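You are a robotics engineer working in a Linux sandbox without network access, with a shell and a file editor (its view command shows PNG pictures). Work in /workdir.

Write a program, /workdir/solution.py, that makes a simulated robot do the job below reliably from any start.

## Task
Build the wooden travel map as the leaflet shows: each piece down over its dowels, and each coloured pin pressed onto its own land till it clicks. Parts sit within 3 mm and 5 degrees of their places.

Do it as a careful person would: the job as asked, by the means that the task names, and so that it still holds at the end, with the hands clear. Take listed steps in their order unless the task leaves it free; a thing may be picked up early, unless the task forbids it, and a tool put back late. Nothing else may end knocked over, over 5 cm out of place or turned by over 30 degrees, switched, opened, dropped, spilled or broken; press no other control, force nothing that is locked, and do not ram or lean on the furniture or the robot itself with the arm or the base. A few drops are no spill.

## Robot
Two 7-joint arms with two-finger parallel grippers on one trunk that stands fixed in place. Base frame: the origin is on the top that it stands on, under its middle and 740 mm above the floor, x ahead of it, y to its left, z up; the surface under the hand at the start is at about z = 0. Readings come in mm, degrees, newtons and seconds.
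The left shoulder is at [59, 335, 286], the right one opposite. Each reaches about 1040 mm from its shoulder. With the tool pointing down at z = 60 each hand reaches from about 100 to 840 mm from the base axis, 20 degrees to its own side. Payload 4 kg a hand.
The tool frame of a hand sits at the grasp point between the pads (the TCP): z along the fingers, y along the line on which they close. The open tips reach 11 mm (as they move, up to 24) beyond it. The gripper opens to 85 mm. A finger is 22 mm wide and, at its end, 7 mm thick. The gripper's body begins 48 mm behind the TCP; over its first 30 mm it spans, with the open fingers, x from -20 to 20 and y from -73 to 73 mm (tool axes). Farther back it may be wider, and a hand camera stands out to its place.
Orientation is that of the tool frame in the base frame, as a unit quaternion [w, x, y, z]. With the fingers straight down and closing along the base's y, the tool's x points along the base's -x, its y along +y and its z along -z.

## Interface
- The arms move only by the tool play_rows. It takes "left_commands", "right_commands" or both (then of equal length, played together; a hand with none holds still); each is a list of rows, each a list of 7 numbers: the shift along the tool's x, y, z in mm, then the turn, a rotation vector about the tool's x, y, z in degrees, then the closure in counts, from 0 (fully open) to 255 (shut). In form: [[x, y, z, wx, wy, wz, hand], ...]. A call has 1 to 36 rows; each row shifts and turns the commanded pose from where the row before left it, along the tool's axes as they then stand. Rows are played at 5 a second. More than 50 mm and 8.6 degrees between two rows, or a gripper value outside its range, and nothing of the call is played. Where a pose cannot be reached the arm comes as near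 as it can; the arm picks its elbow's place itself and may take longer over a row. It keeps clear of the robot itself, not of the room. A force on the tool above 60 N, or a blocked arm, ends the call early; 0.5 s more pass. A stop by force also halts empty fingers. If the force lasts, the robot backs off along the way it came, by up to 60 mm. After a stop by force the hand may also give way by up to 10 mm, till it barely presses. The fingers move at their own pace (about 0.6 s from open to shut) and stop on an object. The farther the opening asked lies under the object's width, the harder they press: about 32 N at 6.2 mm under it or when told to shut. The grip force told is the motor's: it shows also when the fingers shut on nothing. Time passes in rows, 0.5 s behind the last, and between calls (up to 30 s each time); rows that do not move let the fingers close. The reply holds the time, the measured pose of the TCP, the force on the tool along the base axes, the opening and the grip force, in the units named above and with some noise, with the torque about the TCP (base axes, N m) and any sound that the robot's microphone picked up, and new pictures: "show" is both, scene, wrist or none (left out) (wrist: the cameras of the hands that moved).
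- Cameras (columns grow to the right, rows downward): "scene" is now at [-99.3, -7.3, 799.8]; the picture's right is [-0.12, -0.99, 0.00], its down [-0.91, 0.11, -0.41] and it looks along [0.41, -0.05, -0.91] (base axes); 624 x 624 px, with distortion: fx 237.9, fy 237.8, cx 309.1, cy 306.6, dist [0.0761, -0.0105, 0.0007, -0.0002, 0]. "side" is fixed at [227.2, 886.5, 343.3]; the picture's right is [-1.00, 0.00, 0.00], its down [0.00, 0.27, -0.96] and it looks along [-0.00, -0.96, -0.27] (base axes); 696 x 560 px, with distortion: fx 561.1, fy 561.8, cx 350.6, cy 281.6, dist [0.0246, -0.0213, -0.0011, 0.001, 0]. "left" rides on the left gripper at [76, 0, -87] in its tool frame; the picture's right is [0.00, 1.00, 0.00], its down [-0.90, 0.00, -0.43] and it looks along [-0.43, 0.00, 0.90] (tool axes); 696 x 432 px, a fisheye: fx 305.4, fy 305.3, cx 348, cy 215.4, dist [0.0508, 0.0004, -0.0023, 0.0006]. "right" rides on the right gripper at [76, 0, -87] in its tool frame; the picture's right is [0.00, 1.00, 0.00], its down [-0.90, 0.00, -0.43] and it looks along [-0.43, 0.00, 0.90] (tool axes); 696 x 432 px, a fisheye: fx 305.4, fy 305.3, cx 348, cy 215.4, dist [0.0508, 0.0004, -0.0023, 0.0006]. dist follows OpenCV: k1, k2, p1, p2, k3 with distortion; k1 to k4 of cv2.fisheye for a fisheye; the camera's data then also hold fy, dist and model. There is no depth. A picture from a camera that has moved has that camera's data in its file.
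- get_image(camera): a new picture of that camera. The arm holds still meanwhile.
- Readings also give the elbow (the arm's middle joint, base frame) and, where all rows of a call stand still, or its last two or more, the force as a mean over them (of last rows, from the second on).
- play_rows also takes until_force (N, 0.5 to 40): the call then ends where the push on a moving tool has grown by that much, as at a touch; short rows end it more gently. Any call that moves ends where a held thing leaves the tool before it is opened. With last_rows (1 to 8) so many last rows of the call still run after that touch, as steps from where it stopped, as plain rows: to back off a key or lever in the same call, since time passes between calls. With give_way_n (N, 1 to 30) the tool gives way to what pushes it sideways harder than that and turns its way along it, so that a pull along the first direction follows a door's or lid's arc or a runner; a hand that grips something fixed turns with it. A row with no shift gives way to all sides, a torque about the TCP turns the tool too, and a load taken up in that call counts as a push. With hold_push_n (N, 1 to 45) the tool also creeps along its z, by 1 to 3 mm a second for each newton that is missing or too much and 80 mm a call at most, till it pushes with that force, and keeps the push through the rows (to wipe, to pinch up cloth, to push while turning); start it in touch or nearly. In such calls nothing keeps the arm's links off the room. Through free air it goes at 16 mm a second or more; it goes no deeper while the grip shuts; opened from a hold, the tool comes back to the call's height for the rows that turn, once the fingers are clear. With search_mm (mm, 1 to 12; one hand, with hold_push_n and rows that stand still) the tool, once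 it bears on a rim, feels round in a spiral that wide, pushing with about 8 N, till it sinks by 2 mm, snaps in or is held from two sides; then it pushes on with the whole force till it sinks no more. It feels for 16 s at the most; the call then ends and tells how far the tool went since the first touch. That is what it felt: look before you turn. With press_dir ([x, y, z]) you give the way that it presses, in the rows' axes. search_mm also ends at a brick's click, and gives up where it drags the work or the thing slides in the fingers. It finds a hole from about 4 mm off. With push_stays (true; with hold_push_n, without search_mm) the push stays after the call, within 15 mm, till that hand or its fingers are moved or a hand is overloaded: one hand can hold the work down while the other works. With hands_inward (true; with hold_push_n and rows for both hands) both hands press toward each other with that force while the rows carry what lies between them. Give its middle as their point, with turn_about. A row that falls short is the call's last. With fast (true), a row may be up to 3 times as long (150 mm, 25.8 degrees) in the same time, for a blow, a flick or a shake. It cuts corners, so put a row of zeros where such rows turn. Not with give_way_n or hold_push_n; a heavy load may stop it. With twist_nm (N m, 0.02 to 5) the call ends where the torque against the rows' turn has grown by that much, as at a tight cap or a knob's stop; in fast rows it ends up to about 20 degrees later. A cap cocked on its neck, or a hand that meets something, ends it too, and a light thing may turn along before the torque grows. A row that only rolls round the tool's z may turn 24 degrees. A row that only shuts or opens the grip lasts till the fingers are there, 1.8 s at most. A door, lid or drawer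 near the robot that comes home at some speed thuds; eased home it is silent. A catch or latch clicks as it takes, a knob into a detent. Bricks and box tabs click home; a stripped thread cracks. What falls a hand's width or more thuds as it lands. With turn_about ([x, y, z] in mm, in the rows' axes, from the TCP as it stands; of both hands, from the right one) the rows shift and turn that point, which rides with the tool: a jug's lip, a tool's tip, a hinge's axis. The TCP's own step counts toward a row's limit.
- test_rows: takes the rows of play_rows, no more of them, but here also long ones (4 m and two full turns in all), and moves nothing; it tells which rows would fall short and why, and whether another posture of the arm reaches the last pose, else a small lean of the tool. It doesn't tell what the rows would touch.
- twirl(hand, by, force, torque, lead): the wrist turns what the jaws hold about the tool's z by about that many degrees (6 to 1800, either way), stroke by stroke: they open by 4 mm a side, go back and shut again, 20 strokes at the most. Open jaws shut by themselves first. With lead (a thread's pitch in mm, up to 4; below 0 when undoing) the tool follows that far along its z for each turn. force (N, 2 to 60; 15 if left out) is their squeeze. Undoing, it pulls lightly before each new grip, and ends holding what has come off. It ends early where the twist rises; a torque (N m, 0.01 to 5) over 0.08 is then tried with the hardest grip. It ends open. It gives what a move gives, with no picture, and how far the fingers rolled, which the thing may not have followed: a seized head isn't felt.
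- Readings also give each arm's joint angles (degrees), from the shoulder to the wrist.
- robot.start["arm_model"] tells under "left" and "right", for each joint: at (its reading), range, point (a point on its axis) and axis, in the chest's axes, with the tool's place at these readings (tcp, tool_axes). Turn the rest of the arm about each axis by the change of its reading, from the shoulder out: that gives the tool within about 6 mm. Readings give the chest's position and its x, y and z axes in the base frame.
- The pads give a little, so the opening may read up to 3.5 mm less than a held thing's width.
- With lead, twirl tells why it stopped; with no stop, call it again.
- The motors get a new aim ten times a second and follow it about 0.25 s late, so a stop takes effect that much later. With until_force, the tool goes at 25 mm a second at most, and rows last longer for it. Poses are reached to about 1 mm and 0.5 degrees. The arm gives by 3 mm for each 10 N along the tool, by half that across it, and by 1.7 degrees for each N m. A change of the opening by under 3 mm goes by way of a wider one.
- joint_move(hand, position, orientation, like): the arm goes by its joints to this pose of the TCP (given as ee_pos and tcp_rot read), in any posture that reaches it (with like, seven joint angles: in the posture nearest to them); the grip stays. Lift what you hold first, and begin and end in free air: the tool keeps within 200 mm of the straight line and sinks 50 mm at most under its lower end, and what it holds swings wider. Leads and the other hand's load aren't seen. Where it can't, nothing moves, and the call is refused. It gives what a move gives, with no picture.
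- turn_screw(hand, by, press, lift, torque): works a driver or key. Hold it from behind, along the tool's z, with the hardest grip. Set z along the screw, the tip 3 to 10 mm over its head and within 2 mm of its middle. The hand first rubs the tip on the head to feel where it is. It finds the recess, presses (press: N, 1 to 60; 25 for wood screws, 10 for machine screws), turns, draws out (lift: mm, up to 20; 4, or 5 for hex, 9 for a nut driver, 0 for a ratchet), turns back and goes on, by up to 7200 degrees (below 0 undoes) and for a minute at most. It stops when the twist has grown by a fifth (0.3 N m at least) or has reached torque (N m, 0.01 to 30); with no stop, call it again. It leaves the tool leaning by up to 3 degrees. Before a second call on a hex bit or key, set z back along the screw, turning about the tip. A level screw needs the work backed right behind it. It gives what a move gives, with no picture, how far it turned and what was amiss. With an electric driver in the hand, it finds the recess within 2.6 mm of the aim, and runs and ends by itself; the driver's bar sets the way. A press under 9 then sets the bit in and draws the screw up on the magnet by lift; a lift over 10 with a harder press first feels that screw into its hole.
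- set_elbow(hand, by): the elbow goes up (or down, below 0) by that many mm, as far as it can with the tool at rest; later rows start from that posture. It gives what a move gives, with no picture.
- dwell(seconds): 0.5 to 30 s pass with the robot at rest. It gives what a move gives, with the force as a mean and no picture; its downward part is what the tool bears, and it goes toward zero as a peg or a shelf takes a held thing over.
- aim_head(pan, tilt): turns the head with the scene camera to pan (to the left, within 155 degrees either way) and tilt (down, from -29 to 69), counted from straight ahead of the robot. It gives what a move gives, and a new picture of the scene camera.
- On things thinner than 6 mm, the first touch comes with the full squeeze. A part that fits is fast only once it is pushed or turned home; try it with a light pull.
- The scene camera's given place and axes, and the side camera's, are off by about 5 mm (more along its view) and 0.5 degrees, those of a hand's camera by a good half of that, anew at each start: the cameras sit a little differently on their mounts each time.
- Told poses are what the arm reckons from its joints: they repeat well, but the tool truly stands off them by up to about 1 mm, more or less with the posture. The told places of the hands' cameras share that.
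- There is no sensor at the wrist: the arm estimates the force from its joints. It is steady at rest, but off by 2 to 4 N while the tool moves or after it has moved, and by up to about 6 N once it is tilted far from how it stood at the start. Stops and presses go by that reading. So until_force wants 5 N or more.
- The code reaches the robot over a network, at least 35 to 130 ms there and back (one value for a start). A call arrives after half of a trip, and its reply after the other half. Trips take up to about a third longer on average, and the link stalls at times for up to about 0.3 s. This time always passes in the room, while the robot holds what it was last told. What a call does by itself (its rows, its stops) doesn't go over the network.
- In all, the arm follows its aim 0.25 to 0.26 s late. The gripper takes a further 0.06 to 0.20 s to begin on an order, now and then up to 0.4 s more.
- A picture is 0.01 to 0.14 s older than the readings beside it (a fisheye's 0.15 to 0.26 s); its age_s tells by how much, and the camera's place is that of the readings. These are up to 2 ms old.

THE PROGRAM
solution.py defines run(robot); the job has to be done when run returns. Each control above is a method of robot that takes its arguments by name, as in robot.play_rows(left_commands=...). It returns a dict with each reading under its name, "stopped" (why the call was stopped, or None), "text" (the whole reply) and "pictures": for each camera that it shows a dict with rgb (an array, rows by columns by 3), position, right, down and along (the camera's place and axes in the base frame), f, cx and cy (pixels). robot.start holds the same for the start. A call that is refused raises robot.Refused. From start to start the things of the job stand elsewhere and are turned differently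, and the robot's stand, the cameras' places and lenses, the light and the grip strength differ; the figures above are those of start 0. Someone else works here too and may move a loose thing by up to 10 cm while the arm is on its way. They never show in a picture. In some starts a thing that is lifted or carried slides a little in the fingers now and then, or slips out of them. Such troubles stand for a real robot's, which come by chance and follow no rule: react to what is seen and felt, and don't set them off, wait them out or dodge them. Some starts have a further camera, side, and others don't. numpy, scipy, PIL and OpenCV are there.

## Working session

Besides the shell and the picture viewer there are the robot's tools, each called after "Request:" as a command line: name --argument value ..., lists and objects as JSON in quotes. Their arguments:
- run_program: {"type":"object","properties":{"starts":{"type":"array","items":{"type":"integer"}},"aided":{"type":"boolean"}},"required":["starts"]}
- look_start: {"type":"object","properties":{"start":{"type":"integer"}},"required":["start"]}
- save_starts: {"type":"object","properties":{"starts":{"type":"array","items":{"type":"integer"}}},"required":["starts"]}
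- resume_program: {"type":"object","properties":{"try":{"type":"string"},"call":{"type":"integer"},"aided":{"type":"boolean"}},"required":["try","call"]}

Start 0 reads:
time: 0.0
left_ee_pos: [420.3, 187.1, 257.5]
left_tcp_rot: [0.0, 0.0, 1.0, 0.0]
left_wrist_force: [0.0, 0.0, 0.0]
left_wrist_torque: [0.0, 0.0, 0.0]
left_opening: 85.3
left_grip_force: 0.1
left_joint angles: [-9.6, 18.3, -40.9, 99.1, 12.9, 67.3, 145.2]
left_elbow: [185.1, 357.9, 687.0]
right_ee_pos: [507.0, -196.8, 242.2]
right_tcp_rot: [0.0, 0.0, 1.0, 0.0]
right_wrist_force: [0.0, 0.0, 0.0]
right_wrist_torque: [0.0, 0.0, 0.0]
right_opening: 85.3
right_grip_force: 0.0
right_joint angles: [-14.0, 33.2, -50.3, 86.1, 26.2, 73.0, 140.6]
right_elbow: [278.1, -392.0, 640.9]
chest position: [0.1, 0.1, 285.8]
chest axes: [[1.0, 0.0, 0.0], [0.0, 1.0, 0.0], [0.0, 0.0, 1.0]]
head pan, tilt: [-6.9, 65.8]
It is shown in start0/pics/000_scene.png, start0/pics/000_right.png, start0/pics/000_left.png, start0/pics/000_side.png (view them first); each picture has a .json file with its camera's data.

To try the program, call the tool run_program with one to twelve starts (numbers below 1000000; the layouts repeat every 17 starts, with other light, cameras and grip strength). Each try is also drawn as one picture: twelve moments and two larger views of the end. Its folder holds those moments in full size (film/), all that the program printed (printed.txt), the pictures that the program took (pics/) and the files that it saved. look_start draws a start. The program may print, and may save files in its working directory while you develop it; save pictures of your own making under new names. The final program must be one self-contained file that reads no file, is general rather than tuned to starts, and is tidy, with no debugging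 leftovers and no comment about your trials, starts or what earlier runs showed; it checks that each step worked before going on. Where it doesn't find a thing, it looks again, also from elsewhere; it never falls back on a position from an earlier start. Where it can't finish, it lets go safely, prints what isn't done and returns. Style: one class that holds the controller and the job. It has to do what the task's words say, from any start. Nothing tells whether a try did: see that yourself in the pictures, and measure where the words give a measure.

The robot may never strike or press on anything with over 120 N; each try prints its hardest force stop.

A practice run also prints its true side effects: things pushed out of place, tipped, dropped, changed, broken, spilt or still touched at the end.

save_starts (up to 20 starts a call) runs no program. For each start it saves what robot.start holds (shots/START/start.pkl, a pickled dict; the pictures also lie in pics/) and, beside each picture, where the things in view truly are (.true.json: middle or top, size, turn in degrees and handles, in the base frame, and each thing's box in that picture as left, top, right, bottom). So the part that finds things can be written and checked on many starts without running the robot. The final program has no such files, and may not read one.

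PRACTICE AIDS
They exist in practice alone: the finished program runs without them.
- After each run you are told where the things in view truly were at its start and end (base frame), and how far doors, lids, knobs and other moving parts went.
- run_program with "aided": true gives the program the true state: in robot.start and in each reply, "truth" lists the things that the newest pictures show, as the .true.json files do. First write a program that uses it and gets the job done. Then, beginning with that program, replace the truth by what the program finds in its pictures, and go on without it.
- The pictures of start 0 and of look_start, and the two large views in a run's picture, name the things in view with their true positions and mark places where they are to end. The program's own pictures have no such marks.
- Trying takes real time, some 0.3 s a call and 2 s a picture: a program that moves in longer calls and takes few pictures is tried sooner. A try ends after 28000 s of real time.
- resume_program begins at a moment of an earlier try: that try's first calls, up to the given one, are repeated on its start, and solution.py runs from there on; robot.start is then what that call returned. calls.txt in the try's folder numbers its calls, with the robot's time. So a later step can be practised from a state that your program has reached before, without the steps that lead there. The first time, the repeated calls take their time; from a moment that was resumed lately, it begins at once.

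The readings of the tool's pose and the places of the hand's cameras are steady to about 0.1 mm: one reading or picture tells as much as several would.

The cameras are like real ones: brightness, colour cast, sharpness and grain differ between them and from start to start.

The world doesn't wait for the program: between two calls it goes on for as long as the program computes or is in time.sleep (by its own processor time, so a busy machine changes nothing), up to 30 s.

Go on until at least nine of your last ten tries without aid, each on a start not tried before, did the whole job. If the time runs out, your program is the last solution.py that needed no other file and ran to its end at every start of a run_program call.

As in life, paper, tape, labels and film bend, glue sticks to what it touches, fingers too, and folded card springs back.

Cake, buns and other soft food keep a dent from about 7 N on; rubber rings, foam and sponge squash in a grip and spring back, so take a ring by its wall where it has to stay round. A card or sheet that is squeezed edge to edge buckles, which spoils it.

```bash
cd /workdir; ls -laR . | head -50; cat start0/pics/*.json | head -150; nproc; free -g; python3 -c "import cv2, scipy, numpy; print(cv2.__version__, scipy.__version__, numpy.__version__)"
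```

```text
.:
total 16
drwxr-xr-x  4 agent agent 4096 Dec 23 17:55 .
drwxr-xr-x 22 root  root  4096 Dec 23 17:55 ..
drwxr-xr-x  2 agent agent 4096 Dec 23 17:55 pics
drwxr-xr-x  3 agent agent 4096 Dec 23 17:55 start0

./pics:
total 8
drwxr-xr-x 2 agent agent 4096 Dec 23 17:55 .
drwxr-xr-x 4 agent agent 4096 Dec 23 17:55 ..

./start0:
total 12
drwxr-xr-x 3 agent agent 4096 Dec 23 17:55 .
drwxr-xr-x 4 agent agent 4096 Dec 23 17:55 ..
drwxr-xr-x 2 agent agent 4096 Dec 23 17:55 pics

./start0/pics:
total 1904
drwxr-xr-x 2 agent agent   4096 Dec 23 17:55 .
drwxr-xr-x 3 agent agent   4096 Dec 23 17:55 ..
-rw-r--r-- 1 agent agent    267 Jan  1  1970 000_left.json
-rw-r--r-- 1 agent agent 449575 Jan  1  1970 000_left.png
-rw-r--r-- 1 agent agent    270 Jan  1  1970 000_right.json
-rw-r--r-- 1 agent agent 364777 Jan  1  1970 000_right.png
-rw-r--r-- 1 agent agent    274 Jan  1  1970 000_scene.json
-rw-r--r-- 1 agent agent 511008 Jan  1  1970 000_scene.png
-rw-r--r-- 1 agent agent    270 Jan  1  1970 000_side.json
-rw-r--r-- 1 agent agent 592129 Jan  1  1970 000_side.png
{"position": [344.2, 187.0, 343.9], "right": [-0.0004, 1.0, 0.0011], "down": [0.9024, -0.0001, 0.431], "along": [0.431, 0.0012, -0.9024], "f": 305.4, "cx": 348.0, "cy": 215.4, "fy": 305.3, "dist": [0.0508, 0.0004, -0.0023, 0.0006], "model": "fisheye", "age_s": 0.209}{"position": [430.6, -196.3, 329.0], "right": [0.0001, 1.0, -0.0002], "down": [0.9024, 0.0001, 0.4311], "along": [0.4311, -0.0002, -0.9024], "f": 305.4, "cx": 348.0, "cy": 215.4, "fy": 305.3, "dist": [0.0508, 0.0004, -0.0023, 0.0006], "model": "fisheye", "age_s": 0.226}{"position": [-99.3, -7.3, 799.8], "right": [-0.1198, -0.9928, 0.0], "down": [-0.9053, 0.1092, -0.4105], "along": [0.4075, -0.0492, -0.9119], "f": 237.9, "cx": 309.1, "cy": 306.6, "fy":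 237.8, "dist": [0.0761, -0.0105, 0.0007, -0.0002, 0], "model": "radial", "age_s": 0.042}{"position": [227.2, 886.5, 343.3], "right": [-1.0, 0.0014, 0.0], "down": [0.0004, 0.2746, -0.9616], "along": [-0.0013, -0.9616, -0.2746], "f": 561.1, "cx": 350.6, "cy": 281.6, "fy": 561.8, "dist": [0.0246, -0.0213, -0.0011, 0.001, 0], "model": "radial", "age_s": 0.073}2
               total        used        free      shared  buff/cache   available
Mem:               3           0           3           0           0           3
Swap:              0           0           0
4.12.0 1.16.1 2.3.5
```

View /workdir/start0/pics/000_scene.png

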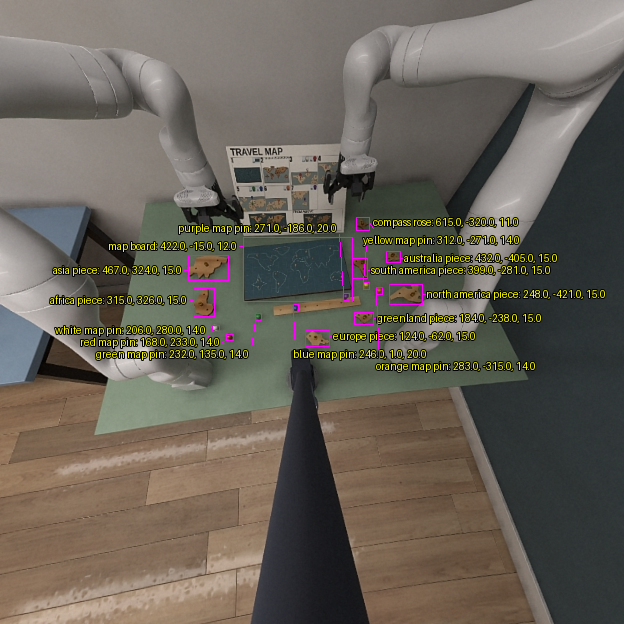

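View /workdir/start0/pics/000_right.png

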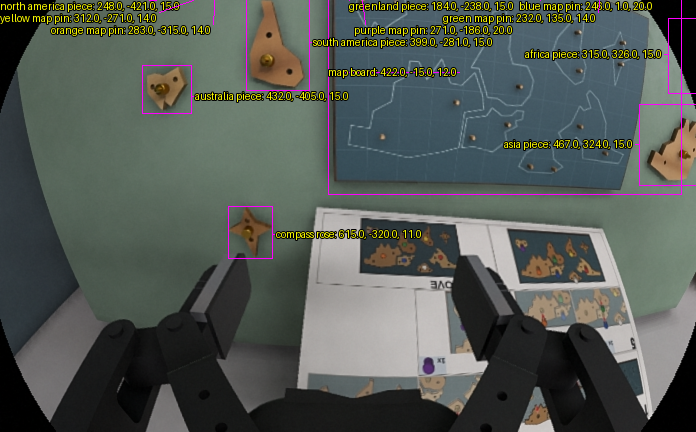

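View /workdir/start0/pics/000_left.png

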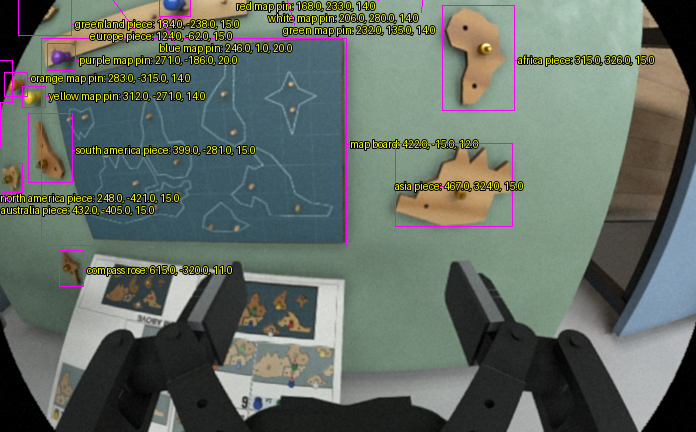

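View /workdir/start0/pics/000_side.png

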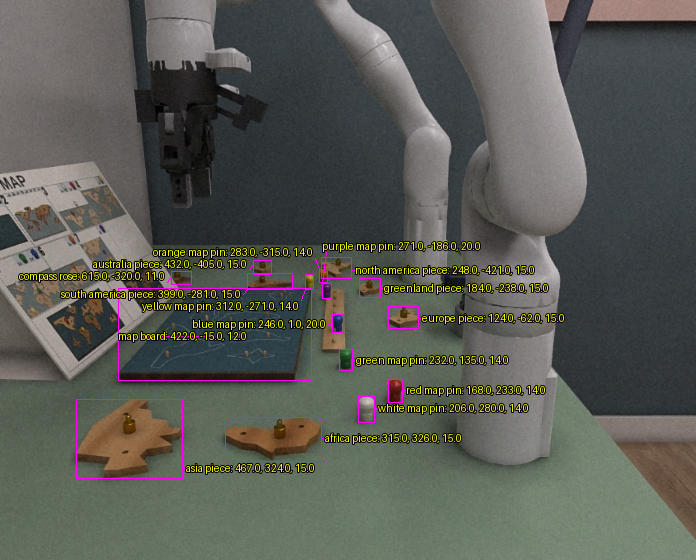

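Request:
save_starts --starts '[0,1,2,3,4,5,6,7,8,9,10,11,12,13,14,15,16]'

```text
shots/0: start.pkl, pics/000_scene.true.json, pics/000_right.true.json, pics/000_left.true.json, pics/000_side.true.json
shots/1: start.pkl, pics/000_scene.true.json, pics/000_right.true.json, pics/000_left.true.json, pics/000_side.true.json
shots/2: start.pkl, pics/000_scene.true.json, pics/000_right.true.json, pics/000_left.true.json, pics/000_side.true.json
shots/3: start.pkl, pics/000_scene.true.json, pics/000_right.true.json, pics/000_left.true.json, pics/000_side.true.json
shots/4: start.pkl, pics/000_scene.true.json, pics/000_right.true.json, pics/000_left.true.json, pics/000_side.true.json
shots/5: start.pkl, pics/000_scene.true.json, pics/000_right.true.json, pics/000_left.true.json, pics/000_side.true.json
shots/6: start.pkl, pics/000_scene.true.json, pics/000_right.true.json, pics/000_left.true.json, pics/000_side.true.json
shots/7: start.pkl, pics/000_scene.true.json, pics/000_right.true.json, pics/000_left.true.json, pics/000_side.true.json
shots/8: start.pkl, pics/000_scene.true.json, pics/000_right.true.json, pics/000_left.true.json, pics/000_side.true.json
shots/9: start.pkl, pics/000_scene.true.json, pics/000_right.true.json, pics/000_left.true.json, pics/000_side.true.json
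shots/10: start.pkl, pics/000_scene.true.json, pics/000_right.true.json, pics/000_left.true.json, pics/000_side.true.json
shots/11: start.pkl, pics/000_scene.true.json, pics/000_right.true.json, pics/000_left.true.json, pics/000_side.true.json
shots/12: start.pkl, pics/000_scene.true.json, pics/000_right.true.json, pics/000_left.true.json, pics/000_side.true.json
shots/13: start.pkl, pics/000_scene.true.json, pics/000_right.true.json, pics/000_left.true.json, pics/000_side.true.json
shots/14: start.pkl, pics/000_scene.true.json, pics/000_right.true.json, pics/000_left.true.json, pics/000_side.true.json
shots/15: start.pkl, pics/000_scene.true.json, pics/000_right.true.json, pics/000_left.true.json, pics/000_side.true.json
shots/16: start.pkl, pics/000_scene.true.json, pics/000_right.true.json, pics/000_left.true.json, pics/000_side.true.json
```

```bash
cd /workdir; ls -R shots/0 shots/1; cat shots/0/pics/000_scene.true.json; echo; python3 -c "
import pickle
d=pickle.load(open('shots/0/start.pkl','rb'))
for k,v in d.items():
    if k=='pictures':
        for c,p in v.items(): print(c,{a:(b if a!='rgb' else b.shape) for a,b in p.items()})
    else: print(k,repr(v))
"
```

```text
shots/0:
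pics
start.pkl

shots/0/pics:
000_left.json
000_left.png
000_left.true.json
000_right.json
000_right.png
000_right.true.json
000_scene.json
000_scene.png
000_scene.true.json
000_side.json
000_side.png
000_side.true.json

shots/1:
pics
start.pkl

shots/1/pics:
000_left.json
000_left.png
000_left.true.json
000_right.json
000_right.png
000_right.true.json
000_scene.json
000_scene.png
000_scene.true.json
000_side.json
000_side.png
000_side.true.json
{"time_s": 0.0, "things": [{"name": "map board", "centre": [422.0, -15.0, 12.0], "size": [400.0, 240.0, 23.0], "yaw": -90.0, "tilt": 0, "foot_top_z": [0.0, 23.0], "box": [243, 237, 352, 301]}, {"name": "north america piece", "centre": [248.0, -421.0, 15.0], "size": [124.0, 87.0, 29.0], "yaw": -60.0, "tilt": 0, "foot_top_z": [0.0, 29.0], "box": [389, 284, 422, 304]}, {"name": "south america piece", "centre": [399.0, -281.0, 15.0], "size": [53.0, 98.0, 29.0], "yaw": -72.0, "tilt": 0, "foot_top_z": [0.0, 29.0], "box": [352, 258, 367, 278]}, {"name": "greenland piece", "centre": [184.0, -238.0, 15.0], "size": [67.0, 42.0, 29.0], "yaw": -93.0, "tilt": 0, "foot_top_z": [0.0, 29.0], "box": [354, 312, 373, 324]}, {"name": "europe piece", "centre": [124.0, -62.0, 15.0], "size": [71.0, 50.0, 29.0], "yaw": 37.0, "tilt": 0, "foot_top_z": [0.0, 29.0], "box": [305, 330, 329, 346]}, {"name": "africa piece", "centre": [315.0, 326.0, 15.0], "size": [77.0, 105.0, 29.0], "yaw": 77.0, "tilt": 0, "foot_top_z": [0.0, 29.0], "box": [193, 288, 214, 316]}, {"name": "asia piece", "centre": [467.0, 324.0, 15.0], "size": [145.0, 107.0, 29.0], "yaw": -97.0, "tilt": 0, "foot_top_z": [0.0, 29.0], "box": [188, 255, 228, 280]}, {"name": "australia piece", "centre": [432.0, -405.0, 15.0], "size": [51.0, 45.0, 29.0], "yaw": -79.0, "tilt": 0, "foot_top_z": [0.0, 29.0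], "box": [386, 251, 400, 262]}, {"name": "compass rose", "centre": [615.0, -320.0, 11.0], "size": [56.0, 70.0, 21.0], "yaw": -87.0, "tilt": 0, "foot_top_z": [0.0, 21.0], "box": [356, 217, 369, 230]}, {"name": "red map pin", "centre": [168.0, 233.0, 14.0], "size": [19.0, 19.0, 28.0], "yaw": 0.0, "tilt": 0, "foot_top_z": [0.0, 28.0], "box": [226, 334, 233, 340]}, {"name": "yellow map pin", "centre": [312.0, -271.0, 14.0], "size": [19.0, 19.0, 28.0], "yaw": -6.0, "tilt": 0, "foot_top_z": [0.0, 28.0], "box": [363, 282, 369, 289]}, {"name": "white map pin", "centre": [206.0, 280.0, 14.0], "size": [19.0, 19.0, 28.0], "yaw": 135.0, "tilt": 0, "foot_top_z": [0.0, 28.0], "box": [212, 325, 219, 331]}, {"name": "blue map pin", "centre": [246.0, 1.0, 20.0], "size": [19.0, 19.0, 28.0], "yaw": 119.0, "tilt": 0, "foot_top_z": [6.0, 34.0], "box": [293, 304, 298, 311]}, {"name": "green map pin", "centre": [232.0, 135.0, 14.0], "size": [19.0, 19.0, 28.0], "yaw": -55.0, "tilt": 0, "foot_top_z": [0.0, 28.0], "box": [255, 313, 261, 320]}, {"name": "orange map pin", "centre": [283.0, -315.0, 14.0], "size": [19.0, 19.0, 28.0], "yaw": -4.0, "tilt": 0, "foot_top_z": [0.0, 28.0], "box": [376, 287, 382, 294]}, {"name": "purple map pin", "centre": [271.0, -186.0, 20.0], "size": [19.0, 19.0, 28.0], "yaw": -79.0, "tilt": 0, "foot_top_z": [6.0, 34.0], "box": [343, 293, 349, 300]}]}
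stopped None
text 'time: 0.0\nleft_ee_pos: [420.3, 187.1, 257.5]\nleft_tcp_rot: [0.0, 0.0, 1.0, 0.0]\nleft_wrist_force: [0.0, 0.0, 0.0]\nleft_wrist_torque: [0.0, 0.0, 0.0]\nleft_opening: 85.3\nleft_grip_force: 0.1\nleft_joint angles: [-9.6, 18.3, -40.9, 99.1, 12.9, 67.3, 145.2]\nleft_elbow: [185.1, 357.9, 687.0]\nright_ee_pos: [507.0, -196.8, 242.2]\nright_tcp_rot: [0.0, 0.0, 1.0, 0.0]\nright_wrist_force: [0.0, 0.0, 0.0]\nright_wrist_torque: [0.0, 0.0, 0.0]\nright_opening: 85.3\nright_grip_force: 0.0\nright_joint angles: [-14.0, 33.2, -50.3, 86.1, 26.2, 73.0, 140.6]\nright_elbow: [278.1, -392.0, 640.9]\nchest position: [0.1, 0.1, 285.8]\nchest axes: [[1.0, 0.0, 0.0], [0.0, 1.0, 0.0], [0.0, 0.0, 1.0]]\nhead pan, tilt: [-6.9, 65.8]'
time 0.0
left_ee_pos [420.3, 187.1, 257.5]
left_tcp_rot [0.0, 0.0, 1.0, 0.0]
left_wrist_force [0.0, 0.0, 0.0]
left_wrist_torque [0.0, 0.0, 0.0]
left_opening 85.3
left_grip_force 0.1
left_joint angles [-9.6, 18.3, -40.9, 99.1, 12.9, 67.3, 145.2]
left_elbow [185.1, 357.9, 687.0]
right_ee_pos [507.0, -196.8, 242.2]
right_tcp_rot [0.0, 0.0, 1.0, 0.0]
right_wrist_force [0.0, 0.0, 0.0]
right_wrist_torque [0.0, 0.0, 0.0]
right_opening 85.3
right_grip_force 0.0
right_joint angles [-14.0, 33.2, -50.3, 86.1, 26.2, 73.0, 140.6]
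right_elbow [278.1, -392.0, 640.9]
chest position [0.1, 0.1, 285.8]
chest axes [[1.0, 0.0, 0.0], [0.0, 1.0, 0.0], [0.0, 0.0, 1.0]]
head pan, tilt [-6.9, 65.8]
scene {'position': array([-99.3,  -7.3, 799.8]), 'right': array([-0.1198, -0.9928,  0.    ]), 'down': array([-0.9053,  0.1092, -0.4105]), 'along': array([ 0.4075, -0.0492, -0.9119]), 'f': 237.9, 'cx': 309.1, 'cy': 306.6, 'fy': 237.8, 'dist': array([ 0.0761, -0.0105,  0.0007, -0.0002,  0.    ]), 'model': 'radial', 'age_s': 0.042, 'rgb': (624, 624, 3)}
right {'position': array([ 430.6, -196.3,  329. ]), 'right': array([ 1.e-04,  1.e+00, -2.e-04]), 'down': array([9.024e-01, 1.000e-04, 4.311e-01]), 'along': array([ 4.311e-01, -2.000e-04, -9.024e-01]), 'f': 305.4, 'cx': 348.0, 'cy': 215.4, 'fy': 305.3, 'dist': array([ 0.0508,  0.0004, -0.0023,  0.0006]), 'model': 'fisheye', 'age_s': 0.226, 'rgb': (432, 696, 3)}
left {'position': array([344.2, 187. , 343.9]), 'right': array([-4.0e-04,  1.0e+00,  1.1e-03]), 'down': array([ 9.024e-01, -1.000e-04,  4.310e-01]), 'along': array([ 0.431 ,  0.0012, -0.9024]), 'f': 305.4, 'cx': 348.0, 'cy': 215.4, 'fy': 305.3, 'dist': array([ 0.0508,  0.0004, -0.0023,  0.0006]), 'model': 'fisheye', 'age_s': 0.209, 'rgb': (432, 696, 3)}
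side {'position': array([227.2, 886.5, 343.3]), 'right': array([-1.    ,  0.0014,  0.    ]), 'down': array([ 4.000e-04,  2.746e-01, -9.616e-01]), 'along': array([-0.0013, -0.9616, -0.2746]), 'f': 561.1, 'cx': 350.6, 'cy': 281.6, 'fy': 561.8, 'dist': array([ 0.0246, -0.0213, -0.0011,  0.001 ,  0.    ]), 'model': 'radial', 'age_s': 0.073, 'rgb': (560, 696, 3)}
arm_model {'left': {'at': [-9.64, 18.28, -40.87, 99.13, 12.89, 67.35, 145.2], 'range': [[-175.0, 175.0], [-126.0, 126.0], [-175.0, 175.0], [2.0, 145.0], [-175.0, 175.0], [-117.0, 117.0], [-175.0, 175.0]], 'point': [[60.0, 330.0, -128.3], [59.1, 335.3, 0.0], [123.1, 352.6, 199.8], [185.0, 358.3, 400.9], [339.9, 243.1, 322.0], [420.1, 187.1, 281.2], [420.1, 187.0, 113.8]], 'axis': [[0.0, 0.0, -1.0], [-0.1674, 0.9859, 0.0], [0.3092, 0.0525, 0.9496], [0.486, 0.8495, -0.2052], [0.7581, -0.5266, -0.3847], [0.5708, 0.8211, 0.0007], [0.0007, 0.0003, -1.0]], 'slides': [False, False, False, False, False, False, False], 'tcp': [420.3, 187.1, -28.3], 'tool_axes': [[-1.0, 0.0, -0.0007], [0.0, 1.0, 0.0003], [0.0007, 0.0003, -1.0]]}, 'right': {'at': [-14.03, 33.18, -50.29, 86.1, 26.18, 73.03, 140.62], 'range': [[-175.0, 175.0], [-126.0, 126.0], [-175.0, 175.0], [2.0, 145.0], [-175.0, 175.0], [-117.0, 117.0], [-175.0, 175.0]], 'point': [[60.0, -330.0, -128.3], [58.7, -335.2, 0.0], [168.8, -369.3, 176.1], [277.5, -392.3, 354.9], [428.7, -260.9, 296.7], [507.0, -196.6, 265.8], [507.0, -196.6, 98.4]], 'axis': [[0.0, 0.0, 1.0], [0.2424, 0.9702, 0.0], [-0.5309, 0.1326, -0.837], [-0.4698, 0.7759, 0.421], [-0.7398, -0.6063, 0.2918], [-0.6341, 0.7732, -0.0011], [-0.0008, 0.0009, 1.0]], 'slides': [False, False, False, False, False, False, False], 'tcp': [507.1, -196.7, -43.7], 'tool_axes': [[-1.0, 0.0004, -0.0008], [0.0004, 1.0, -0.0009], [0.0008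, -0.0009, -1.0]]}}
```

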